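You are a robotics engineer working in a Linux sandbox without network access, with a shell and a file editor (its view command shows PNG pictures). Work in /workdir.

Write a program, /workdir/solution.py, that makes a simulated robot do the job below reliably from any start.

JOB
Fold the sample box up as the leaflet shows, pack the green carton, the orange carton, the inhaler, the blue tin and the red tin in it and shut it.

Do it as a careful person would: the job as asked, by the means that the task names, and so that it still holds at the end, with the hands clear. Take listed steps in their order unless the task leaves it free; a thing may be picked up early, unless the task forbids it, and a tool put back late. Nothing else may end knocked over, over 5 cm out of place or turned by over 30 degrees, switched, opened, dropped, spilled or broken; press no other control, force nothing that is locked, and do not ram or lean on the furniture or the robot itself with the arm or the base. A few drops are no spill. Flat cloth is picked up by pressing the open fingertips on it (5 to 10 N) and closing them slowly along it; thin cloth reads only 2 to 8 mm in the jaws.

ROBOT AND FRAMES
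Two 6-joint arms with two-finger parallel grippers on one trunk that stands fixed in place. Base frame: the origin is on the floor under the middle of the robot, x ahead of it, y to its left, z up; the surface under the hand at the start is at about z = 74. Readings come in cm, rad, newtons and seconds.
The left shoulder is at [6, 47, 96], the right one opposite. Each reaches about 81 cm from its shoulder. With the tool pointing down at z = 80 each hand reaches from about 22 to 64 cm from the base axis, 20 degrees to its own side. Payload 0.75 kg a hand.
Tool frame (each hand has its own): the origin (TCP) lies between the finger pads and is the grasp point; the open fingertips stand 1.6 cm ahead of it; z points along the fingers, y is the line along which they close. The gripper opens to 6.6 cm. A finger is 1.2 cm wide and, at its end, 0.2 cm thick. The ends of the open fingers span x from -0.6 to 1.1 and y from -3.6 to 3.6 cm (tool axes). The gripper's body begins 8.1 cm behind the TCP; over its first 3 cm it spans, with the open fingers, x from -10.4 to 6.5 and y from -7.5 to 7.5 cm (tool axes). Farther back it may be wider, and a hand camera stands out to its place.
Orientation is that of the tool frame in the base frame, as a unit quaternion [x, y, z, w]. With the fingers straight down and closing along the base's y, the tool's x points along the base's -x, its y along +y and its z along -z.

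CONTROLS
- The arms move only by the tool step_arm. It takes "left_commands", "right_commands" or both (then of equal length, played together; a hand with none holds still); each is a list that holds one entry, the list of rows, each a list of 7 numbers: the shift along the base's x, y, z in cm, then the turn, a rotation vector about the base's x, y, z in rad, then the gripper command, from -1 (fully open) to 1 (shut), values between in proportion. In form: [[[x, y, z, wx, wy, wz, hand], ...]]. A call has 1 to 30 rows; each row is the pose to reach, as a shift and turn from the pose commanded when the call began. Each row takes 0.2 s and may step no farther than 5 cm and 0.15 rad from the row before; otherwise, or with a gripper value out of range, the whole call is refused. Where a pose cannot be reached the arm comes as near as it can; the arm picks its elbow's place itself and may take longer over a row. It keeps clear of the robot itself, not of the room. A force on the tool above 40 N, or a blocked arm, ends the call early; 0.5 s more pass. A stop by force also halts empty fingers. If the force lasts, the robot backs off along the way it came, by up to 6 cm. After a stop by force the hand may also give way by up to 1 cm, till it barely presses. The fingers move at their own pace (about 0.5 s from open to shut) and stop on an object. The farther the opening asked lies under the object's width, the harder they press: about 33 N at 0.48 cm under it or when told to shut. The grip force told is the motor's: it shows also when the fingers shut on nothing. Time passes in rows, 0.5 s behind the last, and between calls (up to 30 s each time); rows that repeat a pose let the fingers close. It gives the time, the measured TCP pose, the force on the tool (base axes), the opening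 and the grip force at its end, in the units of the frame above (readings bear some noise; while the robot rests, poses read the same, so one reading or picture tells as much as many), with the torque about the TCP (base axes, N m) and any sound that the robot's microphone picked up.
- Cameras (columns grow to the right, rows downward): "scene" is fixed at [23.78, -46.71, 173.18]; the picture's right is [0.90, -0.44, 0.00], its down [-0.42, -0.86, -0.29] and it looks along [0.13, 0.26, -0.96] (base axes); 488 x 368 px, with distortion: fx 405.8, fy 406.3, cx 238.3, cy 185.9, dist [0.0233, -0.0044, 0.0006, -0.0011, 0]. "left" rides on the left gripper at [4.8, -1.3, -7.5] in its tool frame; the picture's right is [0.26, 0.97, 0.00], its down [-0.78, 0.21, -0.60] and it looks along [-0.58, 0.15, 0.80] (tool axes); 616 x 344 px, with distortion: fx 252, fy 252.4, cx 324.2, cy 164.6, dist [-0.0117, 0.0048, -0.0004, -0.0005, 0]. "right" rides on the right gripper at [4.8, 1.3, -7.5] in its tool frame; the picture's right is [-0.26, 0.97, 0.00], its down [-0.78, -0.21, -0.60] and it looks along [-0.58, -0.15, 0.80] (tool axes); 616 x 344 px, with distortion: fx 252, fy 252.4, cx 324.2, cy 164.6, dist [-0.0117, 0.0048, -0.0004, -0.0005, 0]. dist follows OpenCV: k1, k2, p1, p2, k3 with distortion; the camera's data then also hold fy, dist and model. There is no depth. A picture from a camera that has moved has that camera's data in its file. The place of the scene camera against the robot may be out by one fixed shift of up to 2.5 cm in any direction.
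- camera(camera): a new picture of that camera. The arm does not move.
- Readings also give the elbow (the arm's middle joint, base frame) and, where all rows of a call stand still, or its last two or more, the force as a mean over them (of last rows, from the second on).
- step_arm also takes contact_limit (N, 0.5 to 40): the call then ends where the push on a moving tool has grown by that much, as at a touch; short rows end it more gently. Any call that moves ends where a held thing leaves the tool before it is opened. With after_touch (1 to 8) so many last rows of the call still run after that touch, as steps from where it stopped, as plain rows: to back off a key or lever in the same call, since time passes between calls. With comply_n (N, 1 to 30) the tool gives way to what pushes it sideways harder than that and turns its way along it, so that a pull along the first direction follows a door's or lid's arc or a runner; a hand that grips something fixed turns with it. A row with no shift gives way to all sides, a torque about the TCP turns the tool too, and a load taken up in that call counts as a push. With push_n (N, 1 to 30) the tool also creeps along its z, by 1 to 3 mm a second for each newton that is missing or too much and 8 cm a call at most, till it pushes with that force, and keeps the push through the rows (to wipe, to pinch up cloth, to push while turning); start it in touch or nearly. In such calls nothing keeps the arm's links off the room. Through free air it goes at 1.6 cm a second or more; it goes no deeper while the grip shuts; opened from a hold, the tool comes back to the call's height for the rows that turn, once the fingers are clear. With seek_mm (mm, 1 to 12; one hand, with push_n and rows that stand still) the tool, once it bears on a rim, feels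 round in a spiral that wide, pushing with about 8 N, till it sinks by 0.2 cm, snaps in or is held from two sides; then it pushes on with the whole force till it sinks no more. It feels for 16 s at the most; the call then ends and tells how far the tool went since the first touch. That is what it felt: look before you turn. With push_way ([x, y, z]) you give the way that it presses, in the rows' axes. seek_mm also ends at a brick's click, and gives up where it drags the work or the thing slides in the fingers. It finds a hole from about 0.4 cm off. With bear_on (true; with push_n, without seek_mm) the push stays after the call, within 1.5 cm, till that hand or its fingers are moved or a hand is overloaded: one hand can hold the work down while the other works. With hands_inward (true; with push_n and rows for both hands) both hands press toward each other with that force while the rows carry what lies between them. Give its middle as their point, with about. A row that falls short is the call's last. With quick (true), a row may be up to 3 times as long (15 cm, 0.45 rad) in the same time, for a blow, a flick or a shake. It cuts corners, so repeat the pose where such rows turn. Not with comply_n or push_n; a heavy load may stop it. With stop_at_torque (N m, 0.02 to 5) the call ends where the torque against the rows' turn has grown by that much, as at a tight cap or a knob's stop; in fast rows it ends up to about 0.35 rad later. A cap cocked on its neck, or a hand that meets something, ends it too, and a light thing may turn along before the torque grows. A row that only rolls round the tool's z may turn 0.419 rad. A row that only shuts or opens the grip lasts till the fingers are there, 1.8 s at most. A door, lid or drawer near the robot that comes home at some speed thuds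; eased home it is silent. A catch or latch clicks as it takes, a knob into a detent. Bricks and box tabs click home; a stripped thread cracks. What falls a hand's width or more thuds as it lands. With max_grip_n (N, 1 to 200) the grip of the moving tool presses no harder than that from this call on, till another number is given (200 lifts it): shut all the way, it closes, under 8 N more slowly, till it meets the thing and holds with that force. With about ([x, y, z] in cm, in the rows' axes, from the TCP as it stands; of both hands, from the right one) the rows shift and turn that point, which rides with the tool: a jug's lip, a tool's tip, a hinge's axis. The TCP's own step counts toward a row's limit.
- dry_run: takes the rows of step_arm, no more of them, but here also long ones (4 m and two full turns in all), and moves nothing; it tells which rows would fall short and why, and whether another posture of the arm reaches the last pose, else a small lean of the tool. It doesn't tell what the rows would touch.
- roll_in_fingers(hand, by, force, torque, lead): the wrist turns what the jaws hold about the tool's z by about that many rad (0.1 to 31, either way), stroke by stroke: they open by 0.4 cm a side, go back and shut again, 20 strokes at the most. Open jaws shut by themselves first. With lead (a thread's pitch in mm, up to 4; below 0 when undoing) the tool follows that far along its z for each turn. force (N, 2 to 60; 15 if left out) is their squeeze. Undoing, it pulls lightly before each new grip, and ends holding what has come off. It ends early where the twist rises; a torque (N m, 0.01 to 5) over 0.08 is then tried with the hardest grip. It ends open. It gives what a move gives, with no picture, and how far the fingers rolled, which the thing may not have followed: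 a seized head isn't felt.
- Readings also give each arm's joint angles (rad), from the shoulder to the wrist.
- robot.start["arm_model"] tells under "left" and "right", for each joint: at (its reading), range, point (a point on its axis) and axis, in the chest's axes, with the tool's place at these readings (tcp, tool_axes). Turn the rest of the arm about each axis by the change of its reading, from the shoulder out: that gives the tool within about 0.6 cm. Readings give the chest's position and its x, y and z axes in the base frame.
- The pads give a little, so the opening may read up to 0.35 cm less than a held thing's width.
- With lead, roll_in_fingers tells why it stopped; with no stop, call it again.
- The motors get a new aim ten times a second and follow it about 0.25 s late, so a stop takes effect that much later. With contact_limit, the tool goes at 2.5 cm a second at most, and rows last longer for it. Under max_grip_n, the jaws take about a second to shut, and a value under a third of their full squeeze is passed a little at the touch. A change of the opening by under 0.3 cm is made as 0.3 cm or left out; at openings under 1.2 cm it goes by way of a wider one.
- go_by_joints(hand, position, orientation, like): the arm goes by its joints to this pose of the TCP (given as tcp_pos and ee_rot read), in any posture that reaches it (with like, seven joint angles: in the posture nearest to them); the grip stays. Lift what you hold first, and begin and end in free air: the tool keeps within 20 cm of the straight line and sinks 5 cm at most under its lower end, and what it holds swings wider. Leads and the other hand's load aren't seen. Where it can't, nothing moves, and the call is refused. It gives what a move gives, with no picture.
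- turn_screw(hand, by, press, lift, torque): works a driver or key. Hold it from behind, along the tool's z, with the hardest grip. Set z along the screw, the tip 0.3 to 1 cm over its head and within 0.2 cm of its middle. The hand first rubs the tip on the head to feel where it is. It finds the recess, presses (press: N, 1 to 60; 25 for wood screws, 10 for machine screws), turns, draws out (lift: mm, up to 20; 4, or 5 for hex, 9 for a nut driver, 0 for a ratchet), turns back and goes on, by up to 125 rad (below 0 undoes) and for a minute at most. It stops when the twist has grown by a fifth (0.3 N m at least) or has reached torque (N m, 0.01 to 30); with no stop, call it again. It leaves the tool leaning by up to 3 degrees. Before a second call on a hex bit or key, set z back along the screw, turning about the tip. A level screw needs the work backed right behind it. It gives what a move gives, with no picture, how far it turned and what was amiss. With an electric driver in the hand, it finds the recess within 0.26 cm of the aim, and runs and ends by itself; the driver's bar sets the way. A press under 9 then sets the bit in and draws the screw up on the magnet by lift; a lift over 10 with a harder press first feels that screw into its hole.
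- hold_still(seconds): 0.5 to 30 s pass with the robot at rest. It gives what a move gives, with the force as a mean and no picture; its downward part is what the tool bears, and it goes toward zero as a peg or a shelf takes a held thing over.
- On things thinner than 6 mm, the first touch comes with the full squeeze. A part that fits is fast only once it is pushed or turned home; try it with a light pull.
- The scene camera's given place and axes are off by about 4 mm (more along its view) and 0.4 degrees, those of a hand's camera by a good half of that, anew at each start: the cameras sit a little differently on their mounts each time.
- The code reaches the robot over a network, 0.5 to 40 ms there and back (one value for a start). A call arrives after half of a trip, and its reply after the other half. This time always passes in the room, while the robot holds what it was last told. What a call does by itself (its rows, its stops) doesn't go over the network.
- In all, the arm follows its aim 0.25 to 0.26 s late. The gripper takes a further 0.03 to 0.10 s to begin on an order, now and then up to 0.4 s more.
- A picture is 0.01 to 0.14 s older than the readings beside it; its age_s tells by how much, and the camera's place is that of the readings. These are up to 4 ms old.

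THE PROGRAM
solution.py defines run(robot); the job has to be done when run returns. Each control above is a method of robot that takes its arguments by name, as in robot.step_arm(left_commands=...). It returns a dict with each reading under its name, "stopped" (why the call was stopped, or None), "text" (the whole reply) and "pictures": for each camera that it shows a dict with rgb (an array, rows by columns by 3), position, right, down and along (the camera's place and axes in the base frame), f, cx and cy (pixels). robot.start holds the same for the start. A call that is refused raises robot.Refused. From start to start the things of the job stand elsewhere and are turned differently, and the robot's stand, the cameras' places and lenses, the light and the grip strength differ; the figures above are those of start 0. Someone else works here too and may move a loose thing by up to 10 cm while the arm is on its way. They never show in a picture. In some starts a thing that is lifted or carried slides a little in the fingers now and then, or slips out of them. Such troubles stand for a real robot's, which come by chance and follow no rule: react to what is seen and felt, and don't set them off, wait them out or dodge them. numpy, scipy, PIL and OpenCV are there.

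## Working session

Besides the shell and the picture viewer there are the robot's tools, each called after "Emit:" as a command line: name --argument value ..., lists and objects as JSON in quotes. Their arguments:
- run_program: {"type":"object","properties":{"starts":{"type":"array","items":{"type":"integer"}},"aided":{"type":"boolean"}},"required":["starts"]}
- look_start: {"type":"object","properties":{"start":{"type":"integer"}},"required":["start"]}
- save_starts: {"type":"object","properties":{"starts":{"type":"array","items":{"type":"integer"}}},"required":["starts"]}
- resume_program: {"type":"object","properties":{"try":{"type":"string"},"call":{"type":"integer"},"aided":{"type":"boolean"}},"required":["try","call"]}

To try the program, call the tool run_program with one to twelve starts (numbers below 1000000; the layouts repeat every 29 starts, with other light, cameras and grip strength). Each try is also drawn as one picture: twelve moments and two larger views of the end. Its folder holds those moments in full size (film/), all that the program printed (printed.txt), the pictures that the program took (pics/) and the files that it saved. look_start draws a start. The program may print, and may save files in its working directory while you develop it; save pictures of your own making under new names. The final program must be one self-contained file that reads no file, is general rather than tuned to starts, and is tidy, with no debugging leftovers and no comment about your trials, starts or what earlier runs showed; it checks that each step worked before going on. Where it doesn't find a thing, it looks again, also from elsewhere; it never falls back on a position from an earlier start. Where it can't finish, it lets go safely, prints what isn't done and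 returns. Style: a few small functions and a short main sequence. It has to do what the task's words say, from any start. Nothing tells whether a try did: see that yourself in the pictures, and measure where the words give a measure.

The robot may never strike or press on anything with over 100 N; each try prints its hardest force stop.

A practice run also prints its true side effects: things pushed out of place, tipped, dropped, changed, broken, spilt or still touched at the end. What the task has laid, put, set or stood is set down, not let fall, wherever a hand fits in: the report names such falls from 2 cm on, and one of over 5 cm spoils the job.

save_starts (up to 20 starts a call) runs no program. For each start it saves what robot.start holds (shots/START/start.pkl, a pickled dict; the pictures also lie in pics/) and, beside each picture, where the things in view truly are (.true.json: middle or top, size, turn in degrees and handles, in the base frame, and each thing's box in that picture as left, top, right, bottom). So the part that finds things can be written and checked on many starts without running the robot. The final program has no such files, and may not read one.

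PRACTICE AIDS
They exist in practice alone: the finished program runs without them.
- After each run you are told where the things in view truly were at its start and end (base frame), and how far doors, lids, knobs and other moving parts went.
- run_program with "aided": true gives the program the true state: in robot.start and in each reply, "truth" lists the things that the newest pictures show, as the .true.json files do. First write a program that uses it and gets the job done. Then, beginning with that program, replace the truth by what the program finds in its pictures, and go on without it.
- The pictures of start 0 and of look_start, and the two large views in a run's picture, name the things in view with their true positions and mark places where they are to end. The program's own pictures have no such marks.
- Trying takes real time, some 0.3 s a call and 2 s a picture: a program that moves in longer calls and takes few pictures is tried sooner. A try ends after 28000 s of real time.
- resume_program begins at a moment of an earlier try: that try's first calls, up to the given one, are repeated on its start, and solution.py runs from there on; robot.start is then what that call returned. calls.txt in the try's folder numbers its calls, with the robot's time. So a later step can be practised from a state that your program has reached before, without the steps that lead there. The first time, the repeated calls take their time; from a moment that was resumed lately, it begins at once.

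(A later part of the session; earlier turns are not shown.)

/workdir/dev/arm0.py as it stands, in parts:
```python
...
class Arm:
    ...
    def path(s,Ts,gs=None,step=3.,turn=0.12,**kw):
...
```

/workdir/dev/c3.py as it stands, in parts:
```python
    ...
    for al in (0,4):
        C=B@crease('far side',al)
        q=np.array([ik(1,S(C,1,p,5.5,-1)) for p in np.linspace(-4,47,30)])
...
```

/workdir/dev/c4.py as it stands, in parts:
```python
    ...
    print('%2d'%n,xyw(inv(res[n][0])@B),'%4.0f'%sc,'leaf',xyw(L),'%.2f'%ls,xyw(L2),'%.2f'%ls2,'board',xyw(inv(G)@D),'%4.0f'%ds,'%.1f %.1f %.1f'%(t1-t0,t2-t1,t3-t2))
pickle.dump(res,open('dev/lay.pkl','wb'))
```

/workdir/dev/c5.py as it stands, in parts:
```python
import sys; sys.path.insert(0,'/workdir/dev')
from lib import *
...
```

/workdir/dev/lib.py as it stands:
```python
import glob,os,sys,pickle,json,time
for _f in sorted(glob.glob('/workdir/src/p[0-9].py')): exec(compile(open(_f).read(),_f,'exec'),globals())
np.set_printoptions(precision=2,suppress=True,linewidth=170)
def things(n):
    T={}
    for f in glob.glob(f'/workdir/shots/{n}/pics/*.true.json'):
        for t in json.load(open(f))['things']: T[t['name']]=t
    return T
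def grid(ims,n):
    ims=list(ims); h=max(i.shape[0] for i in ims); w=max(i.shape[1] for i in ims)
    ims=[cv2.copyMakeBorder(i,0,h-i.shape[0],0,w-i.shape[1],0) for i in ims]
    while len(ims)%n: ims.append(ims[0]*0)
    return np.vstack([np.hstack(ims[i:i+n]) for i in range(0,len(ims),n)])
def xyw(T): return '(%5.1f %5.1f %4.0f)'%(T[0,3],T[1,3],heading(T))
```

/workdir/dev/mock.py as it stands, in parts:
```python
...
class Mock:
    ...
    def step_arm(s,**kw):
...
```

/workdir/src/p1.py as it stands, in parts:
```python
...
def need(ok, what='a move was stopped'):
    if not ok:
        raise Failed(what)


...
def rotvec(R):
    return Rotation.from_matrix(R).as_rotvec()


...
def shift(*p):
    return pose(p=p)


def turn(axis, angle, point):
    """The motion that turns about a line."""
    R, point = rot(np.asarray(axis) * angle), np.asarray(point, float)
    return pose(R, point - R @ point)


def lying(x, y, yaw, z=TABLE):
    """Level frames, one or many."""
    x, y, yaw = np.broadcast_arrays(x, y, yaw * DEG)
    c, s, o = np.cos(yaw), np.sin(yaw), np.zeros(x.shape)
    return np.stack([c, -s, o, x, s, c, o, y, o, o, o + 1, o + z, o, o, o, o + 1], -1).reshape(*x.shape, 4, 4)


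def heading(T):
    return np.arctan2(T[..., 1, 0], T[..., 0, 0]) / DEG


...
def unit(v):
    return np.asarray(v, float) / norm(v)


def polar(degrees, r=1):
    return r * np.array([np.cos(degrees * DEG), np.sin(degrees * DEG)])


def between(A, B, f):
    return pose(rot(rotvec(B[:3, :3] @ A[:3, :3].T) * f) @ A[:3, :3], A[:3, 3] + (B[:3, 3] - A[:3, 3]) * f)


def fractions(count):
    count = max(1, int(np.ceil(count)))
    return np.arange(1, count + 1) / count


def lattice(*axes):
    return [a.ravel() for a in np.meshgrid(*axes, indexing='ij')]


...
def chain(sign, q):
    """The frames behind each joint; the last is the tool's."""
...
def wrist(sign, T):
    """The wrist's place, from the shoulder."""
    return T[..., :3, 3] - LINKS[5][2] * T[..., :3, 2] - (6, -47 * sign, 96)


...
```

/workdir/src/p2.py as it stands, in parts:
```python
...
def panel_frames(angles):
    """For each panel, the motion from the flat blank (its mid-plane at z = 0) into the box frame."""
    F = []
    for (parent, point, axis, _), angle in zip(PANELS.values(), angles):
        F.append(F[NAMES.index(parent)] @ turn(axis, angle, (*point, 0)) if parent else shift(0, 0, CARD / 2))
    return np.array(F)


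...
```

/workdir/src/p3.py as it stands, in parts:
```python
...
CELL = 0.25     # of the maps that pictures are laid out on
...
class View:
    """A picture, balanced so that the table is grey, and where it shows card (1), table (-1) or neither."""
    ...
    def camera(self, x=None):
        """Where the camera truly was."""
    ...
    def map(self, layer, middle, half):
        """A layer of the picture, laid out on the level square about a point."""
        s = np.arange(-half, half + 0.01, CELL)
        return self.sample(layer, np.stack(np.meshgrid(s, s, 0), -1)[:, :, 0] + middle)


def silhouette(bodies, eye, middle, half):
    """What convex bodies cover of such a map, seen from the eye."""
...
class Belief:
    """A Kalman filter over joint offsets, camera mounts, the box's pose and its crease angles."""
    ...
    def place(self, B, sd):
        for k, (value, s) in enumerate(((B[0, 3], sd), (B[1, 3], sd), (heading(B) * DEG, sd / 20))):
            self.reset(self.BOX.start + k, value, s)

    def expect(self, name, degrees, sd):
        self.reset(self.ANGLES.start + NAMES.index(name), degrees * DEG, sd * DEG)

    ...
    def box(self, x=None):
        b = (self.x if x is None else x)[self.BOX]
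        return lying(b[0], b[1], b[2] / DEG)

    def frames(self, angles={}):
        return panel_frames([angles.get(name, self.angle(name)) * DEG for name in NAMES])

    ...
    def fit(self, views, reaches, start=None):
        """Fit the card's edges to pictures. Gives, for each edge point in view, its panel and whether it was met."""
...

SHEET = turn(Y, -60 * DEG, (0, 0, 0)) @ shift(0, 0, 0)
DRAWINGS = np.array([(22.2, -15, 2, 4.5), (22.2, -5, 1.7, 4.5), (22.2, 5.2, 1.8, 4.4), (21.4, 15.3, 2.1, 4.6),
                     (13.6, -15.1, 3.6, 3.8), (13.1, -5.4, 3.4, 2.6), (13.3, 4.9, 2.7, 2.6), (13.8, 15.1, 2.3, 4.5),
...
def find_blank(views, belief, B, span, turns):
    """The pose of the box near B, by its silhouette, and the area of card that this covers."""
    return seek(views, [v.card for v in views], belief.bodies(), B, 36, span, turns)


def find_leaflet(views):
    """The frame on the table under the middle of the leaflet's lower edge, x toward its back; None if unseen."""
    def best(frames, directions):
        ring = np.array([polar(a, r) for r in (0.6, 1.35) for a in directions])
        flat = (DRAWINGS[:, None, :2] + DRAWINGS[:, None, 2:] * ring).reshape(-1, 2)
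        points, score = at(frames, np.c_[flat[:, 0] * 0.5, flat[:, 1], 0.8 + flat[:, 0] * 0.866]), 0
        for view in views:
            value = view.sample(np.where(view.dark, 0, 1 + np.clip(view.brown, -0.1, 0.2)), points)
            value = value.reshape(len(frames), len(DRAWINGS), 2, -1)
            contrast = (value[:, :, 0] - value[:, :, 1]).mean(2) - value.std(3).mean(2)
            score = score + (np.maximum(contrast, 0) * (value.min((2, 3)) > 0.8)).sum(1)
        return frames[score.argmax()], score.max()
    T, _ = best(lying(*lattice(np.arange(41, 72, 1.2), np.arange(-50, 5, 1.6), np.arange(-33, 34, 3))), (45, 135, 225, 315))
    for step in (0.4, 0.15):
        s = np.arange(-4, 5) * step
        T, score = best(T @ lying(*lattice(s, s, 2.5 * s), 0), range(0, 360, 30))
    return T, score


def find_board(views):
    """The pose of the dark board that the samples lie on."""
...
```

```bash
cd /workdir; cat > src/p4.py <<'E'
# ---------------------------------------------------------------- moving

OPEN, TIP = 6.6, np.array([0.2, 0, 1.6])
DOWN = np.diag([-1., 1, -1])
HULL = np.array([*product([0.2], (-3.5, 3.5), [1.6]), *product((-2.5, 2.5), (-7.5, 7.5), (-8.1, -10.5)),
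                 *product((6.5, -10.4), (-2.5, 2.5), (-8.1, -12)), *product((-4.5, 4.5), (-4.5, 4.5), [-22])])
SAG = np.array([0.145, 0.145, 0.145, 0.6, 0.45, 0.6]) * DEG     # a joint's give, for each N m of the arm's weight
SOFT = np.array([0.19, 0.19, 0.19, 0.6, 0.5, 0.6]) * DEG        # and for each N m of a push
STICK = np.array([0.13, 0.22, 0.25, 0.2, 0.24, 0.19]) * DEG     # what friction holds back without load
RUB = np.array([0.05, 0.09, 0.055, 0.1, 0.1, 0.1]) * DEG        # and for each N m


def loads(sign, q, push, finger):
    """The joints' torques from the arm's weight, and from a push of the fingertip that lies `finger` along y."""
    F = [shift(6, -47 * sign, 96)] + chain(sign, q)
    p = np.array([T[:3, 3] for T in F])
    axes = np.array([T[:3, :3] @ axis for T, axis in zip(F, (Z * sign, Y, Y, Z * sign, Y, Z * sign))])

    def torques(last, point, force):
        return (axes * np.cross(point - p[:6], force)).sum(1) * (np.arange(6) <= last) / 100
    weight = torques(1, p[1:3].mean(0), -7.8 * Z) + torques(2, p[2:4].mean(0), -7.8 * Z)
    return weight + torques(5, at(F[6], -11 * Z), -8.3 * Z), torques(5, at(F[6], TIP + finger * Y), -push)


class Arm:
    """Moves the true tool along poses, leading each joint by what its give and its friction hold back."""

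    def __init__(self, robot, belief, side):
        self.robot, self.belief, self.side, self.sign = robot, belief, side, SIGN[side]
        self.reading, self.width = robot.start, robot.start[side + '_gripper_width']
        self.wanted, self.drag, self.push = self.joints(), np.zeros(6), np.zeros(3)
        self.aim = fk(self.sign, self.wanted - SAG * loads(self.sign, self.wanted, self.push, 0)[0])
        self.crept, self.clicks = False, 0

    def joints(self):
        return np.delete(self.reading[self.side + '_joint angles'], 2)

    def offsets(self):
        return self.belief.x[Belief.JOINTS[self.side]]

    def pose(self):
        return fk(self.sign, self.joints() + self.offsets())

    @property
    def goal(self):
        return fk(self.sign, self.wanted + self.offsets())

    def opening(self):
        return self.reading[self.side + '_gripper_width']

    def rows(self, stops, speed, push, finger, free):
        """For each row: the pose to command, the opening, the joint angles meant, and the state of their friction."""
        rows, A, w0, drag, pushed = [], self.goal, self.width, self.drag, self.push
        q0 = self.joints() if free else self.wanted
        for stop in stops:
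            B, w1 = stop if isinstance(stop, tuple) else (A, stop) if np.isscalar(stop) else (stop, w0)
            d, r = B[:3, 3] - A[:3, 3], rotvec(B[:3, :3] @ A[:3, :3].T)
            for f in fractions(max(norm(d) / (0.2 * speed), norm(r) / min(0.13, 0.02 * speed), norm(push - pushed) / 10,
                                   abs(w1 - w0) / (0.2 * speed))):
                q = ik(self.sign, between(A, B, f)) - self.offsets()
                weight, load = loads(self.sign, q, pushed + (push - pushed) * f, finger)
                lead = -SOFT * load if push.any() else q - q0
                drag, q0 = np.clip(drag + lead / (0.1 * DEG), -1, 1), q
                aim = fk(self.sign, q - SAG * weight - SOFT * load + drag * (STICK + RUB * np.abs(weight)))
                last = rows[-1][0] if rows else self.aim
                far = max(norm(aim[:3, 3] - last[:3, 3]) / 4.8, norm(rotvec(aim[:3, :3] @ last[:3, :3].T)) / 0.14)
                rows += [(between(last, aim, g), w0 + (w1 - w0) * f, q, drag) for g in fractions(far)]
            A, w0, pushed = B, w1, push
        return rows

    def move(self, *stops, speed=12, push=(0, 0, 0), finger=0, free=False, rest=0, holding=False, **options):
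        """Go through the stops: poses, openings, or (pose, opening). Fails if the robot stops short."""
        push = np.array(push, float)
        rows = self.rows(stops, speed, push, finger, free)
        rows += rows[-1:] * max(rest, int(rows[-1][1] != (rows[-2][1] if rows[1:] else self.width)))
        rows = [(T, w, q, drag) for (T, _, q, drag), w in zip(rows, [self.width] + [row[1] for row in rows])]
        while rows:
            part, rows = rows[:30], rows[30:]
            commands = [[*(T[:3, 3] - self.aim[:3, 3]), *rotvec(T[:3, :3] @ self.aim[:3, :3].T),
                         float(np.clip(1 - 2 * w / OPEN, -1, 1))] for T, w, _, _ in part]
            self.reading = self.robot.step_arm(**{self.side + '_commands': [commands]}, **options)
            (self.aim, self.width, self.wanted, self.drag), self.push = part[-1], push
            self.clicks += self.reading.get('heard', '').count('click')
            stopped = self.reading['stopped']
            if stopped or 'out of reach' in self.reading['text']:
                self.wanted, self.push = self.joints(), np.zeros(3)
                self.aim = fk(self.sign, self.wanted - (0 if stopped else SAG * loads(self.sign, self.wanted, self.push, 0)[0]))
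                slipped = re.search(r'row (\d+).*left the tool', stopped or '')
                need(slipped and not holding)
                rows = part[max(0, min(int(slipped[1]), len(part)) - 2):] + rows
        self.crept |= 'push_n' in options
        if free:
            read, meant = fk(self.sign, self.joints()), fk(self.sign, self.wanted)
            miss = np.clip(read[:3, 3] - meant[:3, 3], -1.5, 1.5) * (0.35, 0.35, 0.9 if self.crept else 0.35)
            self.aim = pose(self.aim[:3, :3] @ rot(0.35 * rotvec(meant[:3, :3].T @ read[:3, :3])), self.aim[:3, 3] + miss)
            self.crept = False

    def press(self, *stops, force=13, rub=0, **options):
        """Move while bearing down on the table; rub is the push that it takes to slide."""
        self.move(*stops, push=rub - (force + 2) * Z, push_n=force, push_way=[0, 0, -1], **options)

    def land(self, T, finger=0):
        """Let the fingertips sink gently onto what lies under them at T."""
        self.move(shift(0, 0, 0.7) @ T, free=True)
        self.press(self.goal, force=4, finger=finger, rest=4)
        self.aim, self.wanted = shift(0, 0, -0.7) @ self.aim, ik(self.sign, T) - self.offsets()

    def follow(self, *stops, tries=2, speed=6, **options):
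        """Move against a load, leaning into it by as much as the tool trails."""
        for _ in range(tries):
            self.move(*stops, speed=speed, **options)
            miss, stops = fk(self.sign, self.joints())[:3, 3] - fk(self.sign, self.wanted)[:3, 3], (self.goal,)
            if norm(miss) < 0.15:
                break
            self.aim = shift(*miss * min(0.7, 0.4 / norm(miss))) @ self.aim

    def settle(self, tolerance=0.2):
        """In free air: correct till the tool is where it is meant to be."""
        for _ in range(4):
            if norm(self.pose()[:3, 3] - self.goal[:3, 3]) < tolerance:
                break
            self.move(self.goal, free=True)

    def route(self, T, over):
        """Up till the hand is `over` the table, across while rolling the way the wrist can, and down to T."""
        def raised(P):
            return shift(0, 0, max(0, TABLE + over - at(P, HULL)[:, 2].min())) @ P
        A, B = raised(self.goal), raised(T)
        qa, qb = ik(self.sign, A), ik(self.sign, B)
        return [raised(pose(fk(self.sign, qa + (qb - qa) * f)[:3, :3], between(A, B, f)[:3, 3])) for f in np.linspace(0, 1, 5)] + [T]

    def travel(self, T, width=OPEN, over=9.5, **options):
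        way = self.route(T, over)
        self.move(way[0], *[(P, width) for P in way[1:]], free=True, speed=20, **options)

    def let_go(self, rise=8):
        """Open a little and lift the hand from wherever it has got to."""
        self.width = self.opening()
        self.move((self.pose(), min(OPEN, self.width + 1.5)), max_grip_n=200)
        self.move(shift(0, 0, 1.5) @ self.pose())
        self.move(shift(0, 0, rise) @ self.goal, free=True)


class Room:
    """What stands about: the robot's platform, the table's near edge, the leaflet and the board."""

    def __init__(self):
        self.edge, self.leaflet, self.board = 0, lying(46, -22, 0), None

    def gap(self, P):
        """About how far points are from the leaflet and from the board with its samples."""
        x, y, z = np.moveaxis(at(inv(self.leaflet), P), -1, 0)
        gap = np.max([np.maximum(z - 0.8, 0) * 0.5 - x * 0.866, np.abs(y) - 23, z - 28], 0)
        if self.board is None:
            return gap
        return np.minimum(gap, (np.abs(at(inv(self.board), P)) - (8, 14, 2.5)).max(-1))

    def for_hand(self, sign, T):
        """The room, in cm, that an arm has to spare along a run of tool poses (the last axis of the batch)."""
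        P, q, tip = at(T, HULL), ik(sign, T), T[..., :3, 3]
        jump = np.abs(np.diff(q, axis=-2, prepend=q[..., :1, :])).max(-1)
        return np.min([self.gap(P).min(-1), np.maximum(P[..., 0] - 18, P[..., 2] - 85).min(-1),
                       np.maximum(P[..., 0] - self.edge - 1, 9 * (P[..., 2] - TABLE - 0.6)).min(-1),
                       59.1 - norm(wrist(sign, T), axis=-1), np.hypot(tip[..., 0] - 6, tip[..., 1] + 47 * sign) - 27,
                       15 * (np.minimum(q - LIMITS[0], LIMITS[1] - q)[..., [0, 1, 3, 4, 5]].min(-1) - 0.06),
                       15 * (q[..., 4] - 0.12), 15 * (np.pi - jump)], 0).min(-1)

    def for_box(self, B, points):
        """The room that the box has to spare at B."""
        P = at(B, points)
        platform = P[..., 0] - np.where(P[..., 2] > TABLE + 2, 17, 11)
        return np.minimum(np.minimum(self.gap(P), platform).min(-1), B[..., 0, 3] - self.edge - 3)


E
cat > src/p5.py <<'E'
# ---------------------------------------------------------------- looking, and making room for a step

SIDES = (1, -1)
ARMS = {'right': 0, 'left': 1}


def tool(z, y, tip, offset=0):
    """The tool pose whose fingers point along z and close along y; tip lies `offset` along y from between their ends."""
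    z = unit(z)
    y = unit(y - z * (z @ y))
    R = np.array([np.cross(y, z), y, z]).T
    return pose(R, tip - R @ (TIP + Y * offset))


def jaws(side, tilt, width, x, z=CARD):
    """The hand with one fingertip at (x, 0, z) and the other `width` from it, `tilt` degrees above the x axis."""
    c, s = polar(tilt)
    return tool((s, 0, -c), -side * np.array([c, 0, s]), np.array([x, 0, z]), side * width / 2)


def crease(name, along=0):
    """The frame on the table at a flat panel's crease, x pointing outward."""
    _, point, axis, _ = PANELS[name]
    out = np.cross(Z, axis)
    return pose(np.array([out, np.cross(Z, out), Z]).T, np.array([*point, 0.]) + np.abs(axis) * along)


class Stance:
    """The ways in which an arm can do a step, each given by its extreme tool poses in the box frame."""

    def __init__(self, side, poses, *choices):
        self.side, self.choices = side, list(product(*choices))
        self.poses = np.array([poses(*choice) for choice in self.choices])

    def room(self, room, B):
        return room.for_hand(SIGN[self.side], B[..., None, None, :, :] @ self.poses)


class Job:
    """The arms, and what is known of the box and the room."""

    def __init__(self, robot):
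        self.robot, self.belief, self.room = robot, Belief(), Room()
        self.right, self.left = Arm(robot, self.belief, 'right'), Arm(robot, self.belief, 'left')
        self.angle, self.box, self.locked = self.belief.angle, self.belief.box, False

    def view(self, name):
        return View(name, self.robot.camera(camera=name)['pictures'][name], self.belief)

    def park(self, arm):
        """Out of the other arm's way, with the camera on the box."""
        x, y = self.box()[:2, 3]
        if arm is self.left:
            arm.travel(pose(rot(X * -15 * DEG) @ rot(Z * -80 * DEG) @ DOWN, (30, y + 37, 98)), over=14)
        else:
            arm.travel(pose(rot(Z * 85 * DEG) @ DOWN, (33, y - 30, 101)), over=22)

    def overlook(self, arm, point, height=15):
        """Hold the hand upright where its camera sees this point of the box."""
        R, point = rot(Z * heading(arm.goal @ pose(DOWN)) * DEG) @ DOWN, at(self.box(), point)
        home = np.array([6 - point[0], -47 * arm.sign - point[1], 0])
        places = np.array([pose(R, (*point[:2], TABLE + height) + R[:, 0] * back + unit(home) * nearer)
                           for nearer in (0, 4, 8, -4, 12) for back in (9, 5, 0)])
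        arm.travel(places[np.minimum(self.room.for_hand(arm.sign, places[:, None]), 1).argmax()])

    def look(self, guesses={}):
        """Find the box again; guesses are the likely angles of the creases that were just worked on."""
        belief, views = self.belief, [self.view(name) for name in ('scene', 'left', 'right')]
        for name in NAMES:
            if name in guesses or abs(self.angle(name)) > 1:
                belief.expect(name, guesses.get(name, self.angle(name)), 0.5 if self.locked and name in LOCKED else 3)
        for span, turns in ((12, range(-24, 25, 4)), (1, range(-2, 3))):
            belief.place(find_blank(views, belief, self.box(), span, turns)[0], 0.4)
            for name, guess in guesses.items():
                belief.expect(name, find_angle(views, belief, name, guess), 6)
        return belief.fit(views, (7, 5, 4, 3, 3))

    def points(self):
        F = self.belief.frames()[EDGES.panel[::5]]
        return at(F, EDGES.point[::5, None])[:, 0]

    def choose(self, stance):
        """The way of doing a step that has room and needs the least roll of the wrist."""
        arm = getattr(self, stance.side)
        roll = np.abs(ik(arm.sign, self.box() @ stance.poses[:, 0])[:, 5] - arm.joints()[5])
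        score = np.minimum(stance.room(self.room, self.box()), 1.5) - 0.05 * roll - 0.02 * np.arange(len(roll))
        return stance.choices[score.argmax()]

    def make_room(self, *stances, later=()):
        """Carry the box to where these steps have room, and the later ones too if that can be."""
        for _ in range(2):
            walls = [name for name in ('far side', 'near side') if self.angle(name) > 65]
            now = min(stance.room(self.room, self.box()).max() for stance in stances)
            plan = walls and now < 0.3 and plan_carry(self, walls, stances, later, now)
            if not plan:
                return
            carry(self, *plan)
            self.look()

    def attempts(self, count, what, done, act, guesses=dict):
        """Act till a step is done. After a failed move the hands let go, and the box is looked at anew."""
        for _ in range(count):
            if done():
                return
            try:
                act()
            except Failed:
                self.release()
                self.look(guesses())
        need(done(), what)

    def release(self):
        for arm in (self.left, self.right):
            for _ in range(3):
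                try:
                    if at(arm.pose(), HULL)[:, 2].min() < TABLE + 9:
                        arm.let_go()
                    break
                except Failed:
                    pass


def grips(job, walls):
    """Poses in the box frame for pinching a side wall."""
    return np.array([crease(name, along) @ jaws(side, 0, 0, 2.6 * np.cos(job.angle(name) * DEG), 2.6)
                     for name in walls for along in (0, -2.5) for side in SIDES])


def plan_carry(job, walls, stances, later, now):
    """The grip and the way to the best place for the box; None if no place is better than the present one."""
    room, start, points, G = job.room, job.box(), job.points(), grips(job, walls)
    B = lying(*lattice(np.arange(24, 47), np.arange(-33, -3, 1.5), np.arange(-35, 36, 5)))
    free = room.for_box(B, points)
    B, free = B[free > 0.3], free[free > 0.3]
    spare = np.min([stance.room(room, B).max(-1) for stance in stances] + [free + 1], 0)
    keep = spare > max(now + 0.3, min(spare.max() - 1.5, 0.6))
    B, free, spare = B[keep], free[keep], spare[keep]
    score = 3 * np.minimum(spare, 2.2) + 0.3 * np.minimum(free, 3) - 0.02 * np.abs(heading(B) - heading(start))
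    score -= 0.03 * norm(B[:, :2, 3] - start[:2, 3], axis=1)
    for stance in later:
        ahead = stance.room(room, B).max(-1)
        score += 0.5 * np.clip(ahead, -2, 2.2) + (ahead > 0.8)
    for goal in B[np.argsort(-score)[:200]]:
        for via in (between(start, goal, 0.5), lying(goal[0, 3], start[1, 3], heading(goal)),
                    lying(start[0, 3], goal[1, 3], heading(start))):
            way = np.array([between(P, Q, f) for P, Q in ((start, via), (via, goal)) for f in fractions(5)])
            hand = room.for_hand(1, np.r_[[start], way][None] @ G[:, None])
            if room.for_box(way, points).min() > min(0.2, room.for_box(start, points) - 0.2) and hand.max() > -1:
                return G[np.minimum(hand, 2).argmax()], via, goal


def carry(job, grip, via, goal):
    """Pinch a side wall and slide the box over the table."""
    arm, start = job.right, job.box()
    job.belief.place(max(start, goal, key=lambda B: B[1, 3]), 1)
    job.park(job.left)
    job.belief.place(start, 1)
    arm.travel(shift(0, 0, 3.5) @ start @ grip, 3)
    arm.move(start @ grip, 0, max_grip_n=200)
    arm.move(via @ grip, goal @ grip, speed=8, holding=True)
    job.belief.place(goal, 1)
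    arm.move(3, shift(0, 0, 4) @ goal @ grip, free=True)
    job.overlook(arm, (0, 0, 0))


# ---------------------------------------------------------------- the survey at the start

def viewpoints(job, arm, count, rng):
    """Move the arm through varied poses from which its camera sees the blank."""
    for _ in range(20000):
        R = rot((*rng.uniform(-0.6, 0.6, 2) * (1 if arm is job.right else 1.5), 0)) @ rot(Z * rng.uniform(-1.7, 1.7)) @ DOWN
        sight = R @ (-0.42, -0.15 * arm.sign, 0.9)
        target = at(job.box(), (*rng.uniform(-6, 6, 2), 0)) + Y * (6 if arm is job.left else -2)
        T = pose(R, target - sight * rng.uniform(22, 30) - R @ MOUNT[arm.side][:3, 3])
        turned = norm(rotvec(R @ arm.goal[:3, :3].T))
        if sight[2] < -0.7 and 0.6 < turned < 1.5 and at(T, HULL)[:, 2].min() > TABLE + 8:
            way = np.array(arm.route(T, 8))
            if job.room.for_hand(arm.sign, way[-1:]) > 3 and job.room.for_hand(arm.sign, way[2:]) > 0:
                arm.travel(T, over=8)
                count -= 1
                yield job.view(arm.side)
        if not count:
            return


def survey(job):
    """Find the blank, the leaflet and the board, and calibrate the arms and cameras on the blank's edges."""
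    belief, room, rng = job.belief, job.room, np.random.default_rng(1)
    job.left.travel(pose(DOWN, (30, 26, 100)), over=20)
    job.right.travel(pose(rot(Z * 70 * DEG) @ DOWN, (32, -48, 102)), over=20)
    views = [job.view('scene'), job.view('right')]
    B, area = find_blank(views, belief, lying(35, -18, 0), 22, range(-45, 46, 5))
    need(area > 400, 'the blank is not to be seen')
    belief.place(B, 4)
    room.leaflet = shift(-2, 0, 0) @ find_leaflet(views[:1])[0]
    belief.fit(views[:1], (10, 7, 4, 3), find_blank(views[:1], belief, B, 5, range(-6, 7, 2))[0])
    for arm, count in ((job.right, 8), (job.left, 6)):
        for view in viewpoints(job, arm, count, rng):
            start = find_blank([view], belief, job.box(), 6, range(-8, 9, 2))[0]
            belief.fit([view], (14, 10, 7, 4, 3, 3), start)
            views.append(view)
        job.park(arm)
        views += [job.view('scene'), job.view(arm.side)]
    room.leaflet, room.board, room.edge = find_leaflet(views)[0], find_board(views)[0], 0
    job.look()
    return views


E
python - <<'E'
s=open('/workdir/src/p3.py').read()
s=s.replace("SHEET = turn(Y, -60 * DEG, (0, 0, 0)) @ shift(0, 0, 0)\n","")
s=s.replace("def find_leaflet(views):",'''def find_angle(views, belief, name, guess):
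    """The angle of a crease, by the box's silhouette."""
    B, angles = belief.box(), np.arange(-3, 125, 3.)
    middle = at(B, (0, -6, 0))
    maps = [(view.map(view.card, middle, 36), view.camera()[:3, 3]) for view in views]
    score = -0.002 * (angles - guess) ** 2
    for k, angle in enumerate(angles):
        bodies = [at(B, P) for P in belief.bodies({name: angle})]
        score[k] += sum(np.vdot(card, silhouette(bodies, eye, middle, 36)) for card, eye in maps) * CELL ** 2
    return angles[score.argmax()]


def find_leaflet(views):''')
open('/workdir/src/p3.py','w').write(s)
E
cat > src/p6.py <<'E'
# ---------------------------------------------------------------- folding a panel up from the table

LOCKED = {'front': 89.5, 'top': 82, 'inner': 97, 'far side': 89.5, 'near side': 89.5, 'far front ear': 90, 'near front ear': 90}


def stroke(arm, C, side, length, angle, most):
    """Hold the card down with one fingertip, catch the panel's edge with the other, and swing it up while closing."""
    def low(tilt, width, x, above=0):
        return C @ jaws(side, tilt, width, x, max(CARD, -width * np.sin(tilt * DEG)) + above), width

    def pivot():
        return at(inv(C) @ arm.pose(), TIP + Y * side * arm.opening() / 2)[0]
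    x, tilt = polar(angle) @ (length, CARD / 2) + 0.5 - OPEN, -4.5 if angle < 9 else -0.5
    arm.travel(low(tilt, OPEN, x, 2)[0])
    arm.move(low(tilt, OPEN, x, 1.2), free=True)
    if angle < 9:
        arm.land(low(tilt, OPEN, x)[0])
        arm.press(low(tilt, OPEN, x - 0.4), low(tilt, OPEN, x - 0.8), force=4, speed=3, rub=-5 * C[:3, 0], finger=-side * 3.3, rest=1)
        x = pivot()
        arm.press(low(tilt, OPEN, x), *[low(4.2 * f - 4.7, OPEN - 0.8 * f, x + 0.2 * f) for f in fractions(6)],
                  force=15, speed=5, max_grip_n=11)
    else:
        arm.land(low(tilt, OPEN, x)[0], finger=side * 3.3)
        x = pivot()
        arm.press(low(0, OPEN, x), low(1, 5.9, x), force=15, speed=3, max_grip_n=11, finger=side * 3.3, rest=2)
    width, x, arm.width = arm.opening(), pivot(), max(0, length * np.cos((most - 47) * DEG))
    try:
        arm.press(C @ jaws(side, 47, width - 0.8, x), force=15, speed=7, finger=side * width / 2, rest=8, holding=True)
    except Failed:
        pass
    arm.width, x = arm.opening(), pivot()
    arm.press(low(47, min(OPEN, arm.width + 1), x), low(3, OPEN, x), force=3, finger=side * 3, max_grip_n=200, speed=8)
    arm.move(low(0, OPEN, x, 2), free=True)


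def bend_over(arm, C, side, length, angle, most):
    """Hold the card down with one fingertip and lead the standing panel far over with the other, so that it sets upright."""
    back, lever = min(4.8, 5.9 - polar(angle) @ (length, CARD / 2)), 1.7 + 0.3 * length

    def hand(tilt, width, z=CARD):
        return C @ jaws(side, tilt, width, -back, z), width

    def leading(angle):
        d = polar(angle, lever) + polar(angle - 90, CARD / 2) + (back, -CARD / 2)
        return hand(np.arctan2(d[1], d[0]) / DEG, norm(d))
    way = [leading(a) for a in np.linspace(85, most, 6)]
    arm.travel(hand(0, OPEN, 7)[0])
    arm.move(hand(2, OPEN, 1.5), free=True)
    arm.land(hand(2, OPEN)[0], finger=side * 3)
    arm.press(hand(5, back + 1.2), way[0], force=4, speed=6, finger=side * 3)
    arm.press(*way[:4], speed=5, finger=side * 1.5)
    arm.press(*way[3:], force=18 if length > 4.5 else 13, speed=4, rest=12)
    arm.press(way[4], way[2], way[0], hand(10, OPEN), force=3, finger=side * 2, speed=8)
    arm.move(hand(0, OPEN, 2), free=True)


class Panel:
    """A panel that is folded up from the table till it rests at `goal` degrees, being bent to `most` for that."""

    def __init__(self, name, length, goal, most, middle=0, offset=0):
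        self.name, self.length, self.goal, self.most = name, length, goal, most

        def poses(along, side):
            return [self.frame(along) @ T for T in (jaws(side, -4.5, OPEN, length - 6.1, 0.52), jaws(side, 24, 5, -0.5),
                                                    jaws(side, 47, 4, 0), jaws(side, 24, 5, -2.5))]
        self.frame = lambda along: crease(name, middle + along) @ shift(offset, 0, 0)
        self.stance = Stance('right', poses, (0,) if middle else (0, -2.5, 2.5), SIDES)

    def angle(self, job):
        return job.angle(self.name) + (job.angle('inner') if self.name == 'top' else 0)

    def fold(self, job, later=()):
        def act():
            job.make_room(self.stance, later=later)
            along, side = job.choose(self.stance)
            angle = self.angle(job)
            length = self.length - (0.55 * min(1, angle / 30) if self.name == 'front' else 0)
            (stroke if angle < 60 else bend_over)(job.right, job.box() @ self.frame(along), side, length, angle, self.most)
            job.overlook(job.right, self.frame(0)[:3, 3])
            job.look(guesses(min(angle + 28, self.goal + 8)))

        def guesses(angle=None):
            angle = job.angle(self.name) if angle is None else angle
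            return {self.name: angle, 'inner': 5} if self.name == 'top' else {self.name: angle}
        job.attempts(9, f'the {self.name} does not stand', lambda: self.angle(job) >= self.goal, act, guesses)


SIDE_WALLS = [Panel(name, 4.87, 78, 156) for name in ('far side', 'near side')]
FRONT_WALL = [Panel('top', 5.03, 79, 152, offset=0.34), Panel('front', 5.55, 37, 135)]
LID_PARTS = [Panel('flap', 3.99, 44, 102), Panel('far wing', 4.06, 89, 172, -20.1), Panel('near wing', 4.06, 89, 172, -20.1)]


# ---------------------------------------------------------------- the ears

def sweep(name, side, f, wall=84, z=CARD):
    """One fingertip pins the floor while the other leads an ear in, as f goes from 0 to 1: the pose and the opening."""
    corner = np.array([1 if 'far' in name else -1, 1 if 'front' in name else -1])

    def spot(angle, r):
        return corner * ((9.15, 6.83) + polar(angle + 90, r))
    pin, out = spot(142, 3), 4.68 * np.cos(max(65, wall) * DEG) + 2.1
    ahead = np.sqrt(OPEN ** 2 - (9.15 + out - abs(pin[0])) ** 2) - 6.83 + abs(pin[1])
    first, far = -np.arctan2(out, ahead) / DEG, np.hypot(out, ahead)
    d = spot(first + (134 - first) * f, far + (3 - far) * min(1, 2 * f) ** 2) - pin
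    width = min(OPEN, norm(d))
    return lying(*pin, np.arctan2(d[1], d[0]) / DEG, 0) @ jaws(side, 4 - 40 * max(0, f - 0.8), width, 0, z), width


EARS = {name: Stance('right', lambda side: [sweep(name, side, f)[0] for f in (0, 0.5, 1)], SIDES)
        for name in ('far front ear', 'far back ear', 'near back ear', 'near front ear')}


def fold_ear(job, name, later):
    arm, wall = job.right, name.split()[0] + ' side'

    def act():
        job.make_room(EARS[name], later=later)
        side, = job.choose(EARS[name])

        def hand(f, z=CARD):
            T, width = sweep(name, side, f, job.angle(wall), z)
            return job.box() @ T, width
        way = [hand(f) for f in np.linspace(0, 1, 12)]
        arm.travel(hand(0, 6.5)[0])
        arm.settle()
        arm.move(hand(0, 1.2), free=True)
        arm.land(way[0][0], finger=side * 3)
        arm.press(*way, force=15, finger=side * 1.5, rest=12, speed=9)
        arm.press(*way[-2:-8:-1], force=4, finger=side * 1.5)
        arm.move(shift(0, 0, 7) @ arm.goal, free=True)
        job.overlook(arm, at(inv(job.box()), arm.goal[:3, 3]))
        job.look({name: 72, wall: 78})
    job.attempts(4, f'the {name} does not stay in', lambda: job.angle(name) > 52, act, lambda: {name: 20, wall: 80})
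    job.attempts(3, f'the {wall} leans out', lambda: job.angle(wall) > 77, lambda: straighten(job, wall), lambda: {wall: 80})


def straighten(job, wall):
    """Pinch a side wall that leans out and bend it a little past upright."""
    stance = Stance('right', lambda side: [crease(wall) @ jaws(side, 0, 5, -1.2, 1)], SIDES)
    arm, C, (side,) = job.right, job.box() @ crease(wall), job.choose(stance)
    arm.travel(C @ jaws(side, 0, 5, 4.87 * np.cos(job.angle(wall) * DEG) - 3, 5.5), 5)
    arm.move(C @ jaws(side, 0, 5, -1.2, 1), (C @ jaws(side, 0, 0.3, -0.15, 1), 0.3), 0, C @ jaws(side, 14, 0.3, -0.35, 1), rest=6)
    arm.move((C @ jaws(side, 0, 4, -1.5, 1.5), 4), C @ jaws(side, 0, 4, -1.5, 6.5), free=True)
    job.overlook(arm, crease(wall)[:3, 3])
    job.look({wall: 84})


def fold_walls(job):
    """Leaflet steps 2 to 4: the side walls, the ears, and the front wall with its top creased."""
    steps = [panel.stance for panel in SIDE_WALLS] + list(EARS.values()) + [panel.stance for panel in FRONT_WALL]
    for panel in sorted(SIDE_WALLS, key=lambda panel: -min(0, panel.stance.room(job.room, job.box()).max())):
        panel.fold(job, steps[2:])
    for k, name in enumerate(EARS):
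        fold_ear(job, name, steps[3 + k:])
    for panel in FRONT_WALL:
        panel.fold(job, steps[-1:])


E
cat > src/p7.py <<'E'
# ---------------------------------------------------------------- rolling the front wall over the ears

ACROSS = lying(0, 0, 90, 0)     # x along v


def leaning(degrees):
    """Fingers that point down, and by so much toward the back of the box."""
    return -np.r_[0, polar(degrees)[::-1]]


def pinning(side):
    return tool(leaning(-35), side * X, np.array([0, -3, 0.45]))


PIN = Stance('right', lambda side: [pinning(side)], SIDES)
ROLL = Stance('left', lambda u, side: [shift(u, 0, 0) @ ACROSS @ T for T in (
    jaws(side, -45, OPEN, 5.6, 6.4), jaws(side, -20, 5, 2.4, 4.9), jaws(side, 2, 1, 6.3, 0.7))], (0,), SIDES)


def bear_on(arm, T, width):
    """Hold the floor of the box down till this hand is moved again."""
    arm.travel(T @ shift(0, 0, -8), width)
    arm.settle()
    arm.land(T)
    arm.press(T, force=15, rest=4, bear_on=True)


def roll_over(arm, C, side, start):
    """Push the front wall upright with one finger and lead the inner wall down behind the ears with the other."""
    def pushing(angle, tilt, width=OPEN, gap=0):
        outer = (7.16, CARD / 2) + polar(angle, 3.6) + polar(angle - 90, CARD / 2) + polar(tilt, gap)
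        return C @ jaws(side, tilt, width, *outer - polar(tilt, width)), width

    def leading(angle, tilt, gap=0):
        inner = (6.48, 5.05) + polar(angle, 3.9) + polar(angle - 90, CARD / 2)
        width = (7.3 - inner[0]) / np.cos(tilt * DEG) - gap
        return C @ jaws(side, tilt, width, *inner), width
    first = pushing(start, -42, gap=0.75)[0]
    arm.travel(first @ shift(0, 0, -5), over=12)
    arm.settle()
    for way in ([first], [pushing(a, -43) for a in (start, 58, 70)], [pushing(a, -45) for a in (80, 90)],
                [pushing(90, -47, w) for w in (6, 5.6)], [leading(160, -36)], [leading(175, -27)], [leading(190, -20)],
                [leading(205, -14)], [leading(220, -9, 0.2)]):
        arm.follow(*way, tries=3)


def squeeze_home(arm, C, side):
    """Squeeze the two walls together low down, rocking the fingers till the tabs click into their slots."""
    def hand(tilt, width, z):
        return C @ jaws(side, tilt, width, 7.3 - width * np.cos(tilt * DEG), z)
    for tilt, width, z in ((-4, 3.9, 1.4), (0, 3.6, 0.65), (0, 2.6, 0.6)):
        arm.follow((hand(tilt, width, z), width))
    arm.follow((hand(0, 1.9, 0.6), 0), tries=1, rest=8, max_grip_n=200)
    for _ in range(6):
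        for tilt, z in ((-11, 0.8), (1, 0.6)):
            arm.follow(hand(tilt, arm.opening() - 0.15, z), tries=1, rest=3)
        if arm.clicks >= 2 or arm.opening() < 0.9:
            return True
    return False


def lock_front(job):
    """Leaflet step 5."""
    def act():
        job.make_room(ROLL, PIN)
        u, side = job.choose(ROLL)
        job.park(job.right)
        job.left.travel(shift(0, 6, 9) @ job.box() @ ROLL.poses[ROLL.choices.index((u, side)), 0], over=14)
        job.look()
        bear_on(job.right, job.box() @ pinning(*job.choose(PIN)), 3)
        C = job.box() @ shift(u, 0, 0) @ ACROSS
        roll_over(job.left, C, side, job.angle('front'))
        job.locked = squeeze_home(job.left, C, side)
        job.left.let_go()
        job.right.let_go()
        need(job.locked)
        for name, angle in LOCKED.items():
            job.belief.expect(name, angle, 0.5)
        job.park(job.left)
        job.look({'front': 90})
        job.locked = job.angle('front') > 80
    job.attempts(4, 'the front wall is not locked', lambda: job.locked, act, lambda: {'front': 50, 'top': 72, 'inner': 25})


def crease_lid(job):
    """The folds of leaflet step 7, which are made while the table still backs the lid."""
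    for k, panel in enumerate(LID_PARTS):
        panel.fold(job, [p.stance for p in LID_PARTS[k + 1:]])


# ---------------------------------------------------------------- raising the back wall and the lid

def on_lid(back, lid, flap=0, panel='lid'):
    angles = {'back': back, 'lid': lid, 'flap': flap}
    return panel_frames([angles.get(name, 0) * DEG for name in NAMES])[NAMES.index(panel)]


def spreading(end, side, width, z=CARD):
    return lying(6 * end, -9.9, 90 - 9 * end, 0) @ jaws(side, 25, width, 0, z), width


def on_wing(side, back, lid=0):
    return on_lid(back, lid) @ tool(leaning(-45), side * X, np.array([8.6, -19.5, 2]))


def holding_down(side):
    return tool(leaning(23), side * Y, np.array([-4, -1, 0.4]))


SPREAD = {end: Stance('right', lambda side: [spreading(end, side, w)[0] for w in (0.2, OPEN)], SIDES) for end in SIDES}
HOLD = Stance('left', lambda side: [holding_down(side)], [1])
RAISE = Stance('right', lambda side: [on_wing(side, back, 4) for back in (0, 45, 90)], SIDES)


def spread_ear(job, end):
    """Stand behind a back ear and open the fingers, so that it sets square and lets the back wall come up."""
    name = ('far' if end > 0 else 'near') + ' back ear'

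    def act():
        job.make_room(SPREAD[end], later=[*SPREAD.values(), HOLD, RAISE])
        arm, B, (side,) = job.right, job.box(), job.choose(SPREAD[end])
        arm.travel(B @ spreading(end, side, 0.2, 6.5)[0], 0.2)
        arm.settle()
        arm.land(B @ spreading(end, side, 0.2)[0])
        arm.press((B @ spreading(end, side, OPEN)[0], OPEN), force=10, finger=side * 2, speed=4, rest=10)
        arm.press((B @ spreading(end, side, 3)[0], 3), force=4, finger=side * 2, speed=6)
        arm.move(shift(0, 0, 7) @ arm.goal, free=True)
        job.overlook(arm, (6 * end, -7, 0))
        job.belief.expect(name, 86, 3)
        job.look()
    job.attempts(3, f'the {name} is in the way', lambda: job.angle(name) > 79, act)


def raise_lid(job):
    """Leaflet step 6: with the floor held down, the lid is led up by a wing till the back wall stands."""
    def act():
        job.make_room(RAISE, HOLD)
        arm, B, (side,) = job.right, job.box(), job.choose(RAISE)
        first = B @ on_wing(side, job.angle('back'), job.angle('lid'))
        arm.travel(first @ shift(0, 0, -5), 3)
        bear_on(job.left, B @ holding_down(1), 0.2)
        arm.settle()
        arm.move(first, 0, max_grip_n=200)
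        arm.move(*[B @ on_wing(side, back, 4) for back in range(10, 81, 10) if back > job.angle('back')], speed=8, holding=True)
        arm.follow(B @ on_wing(side, 90, 4), holding=True, rest=7)
        arm.move(*[B @ on_wing(side, back, 95 - back) for back in (80, 70, 60, 50, 40, 28)], speed=8, rest=12)
        arm.move(B @ on_wing(side, 34, 50), B @ on_wing(side, 40, 33), speed=8)
        arm.move(3, arm.goal @ shift(0, 0, -6))
        job.left.let_go()
        job.park(job.left)
        job.park(arm)
        job.look({'back': 42, 'lid': 20})
    for end in SIDES:
        spread_ear(job, end)
    job.attempts(3, 'the back wall does not stand', lambda: job.angle('back') > 30, act, lambda: {'back': 20, 'lid': 5})


# ---------------------------------------------------------------- shutting

def lid_spot(back, lid, gap=0):
    return at(on_lid(back, lid), (0, -16.24, -0.25 - gap))


def pushing_lid(side, back, lid, gap=0):
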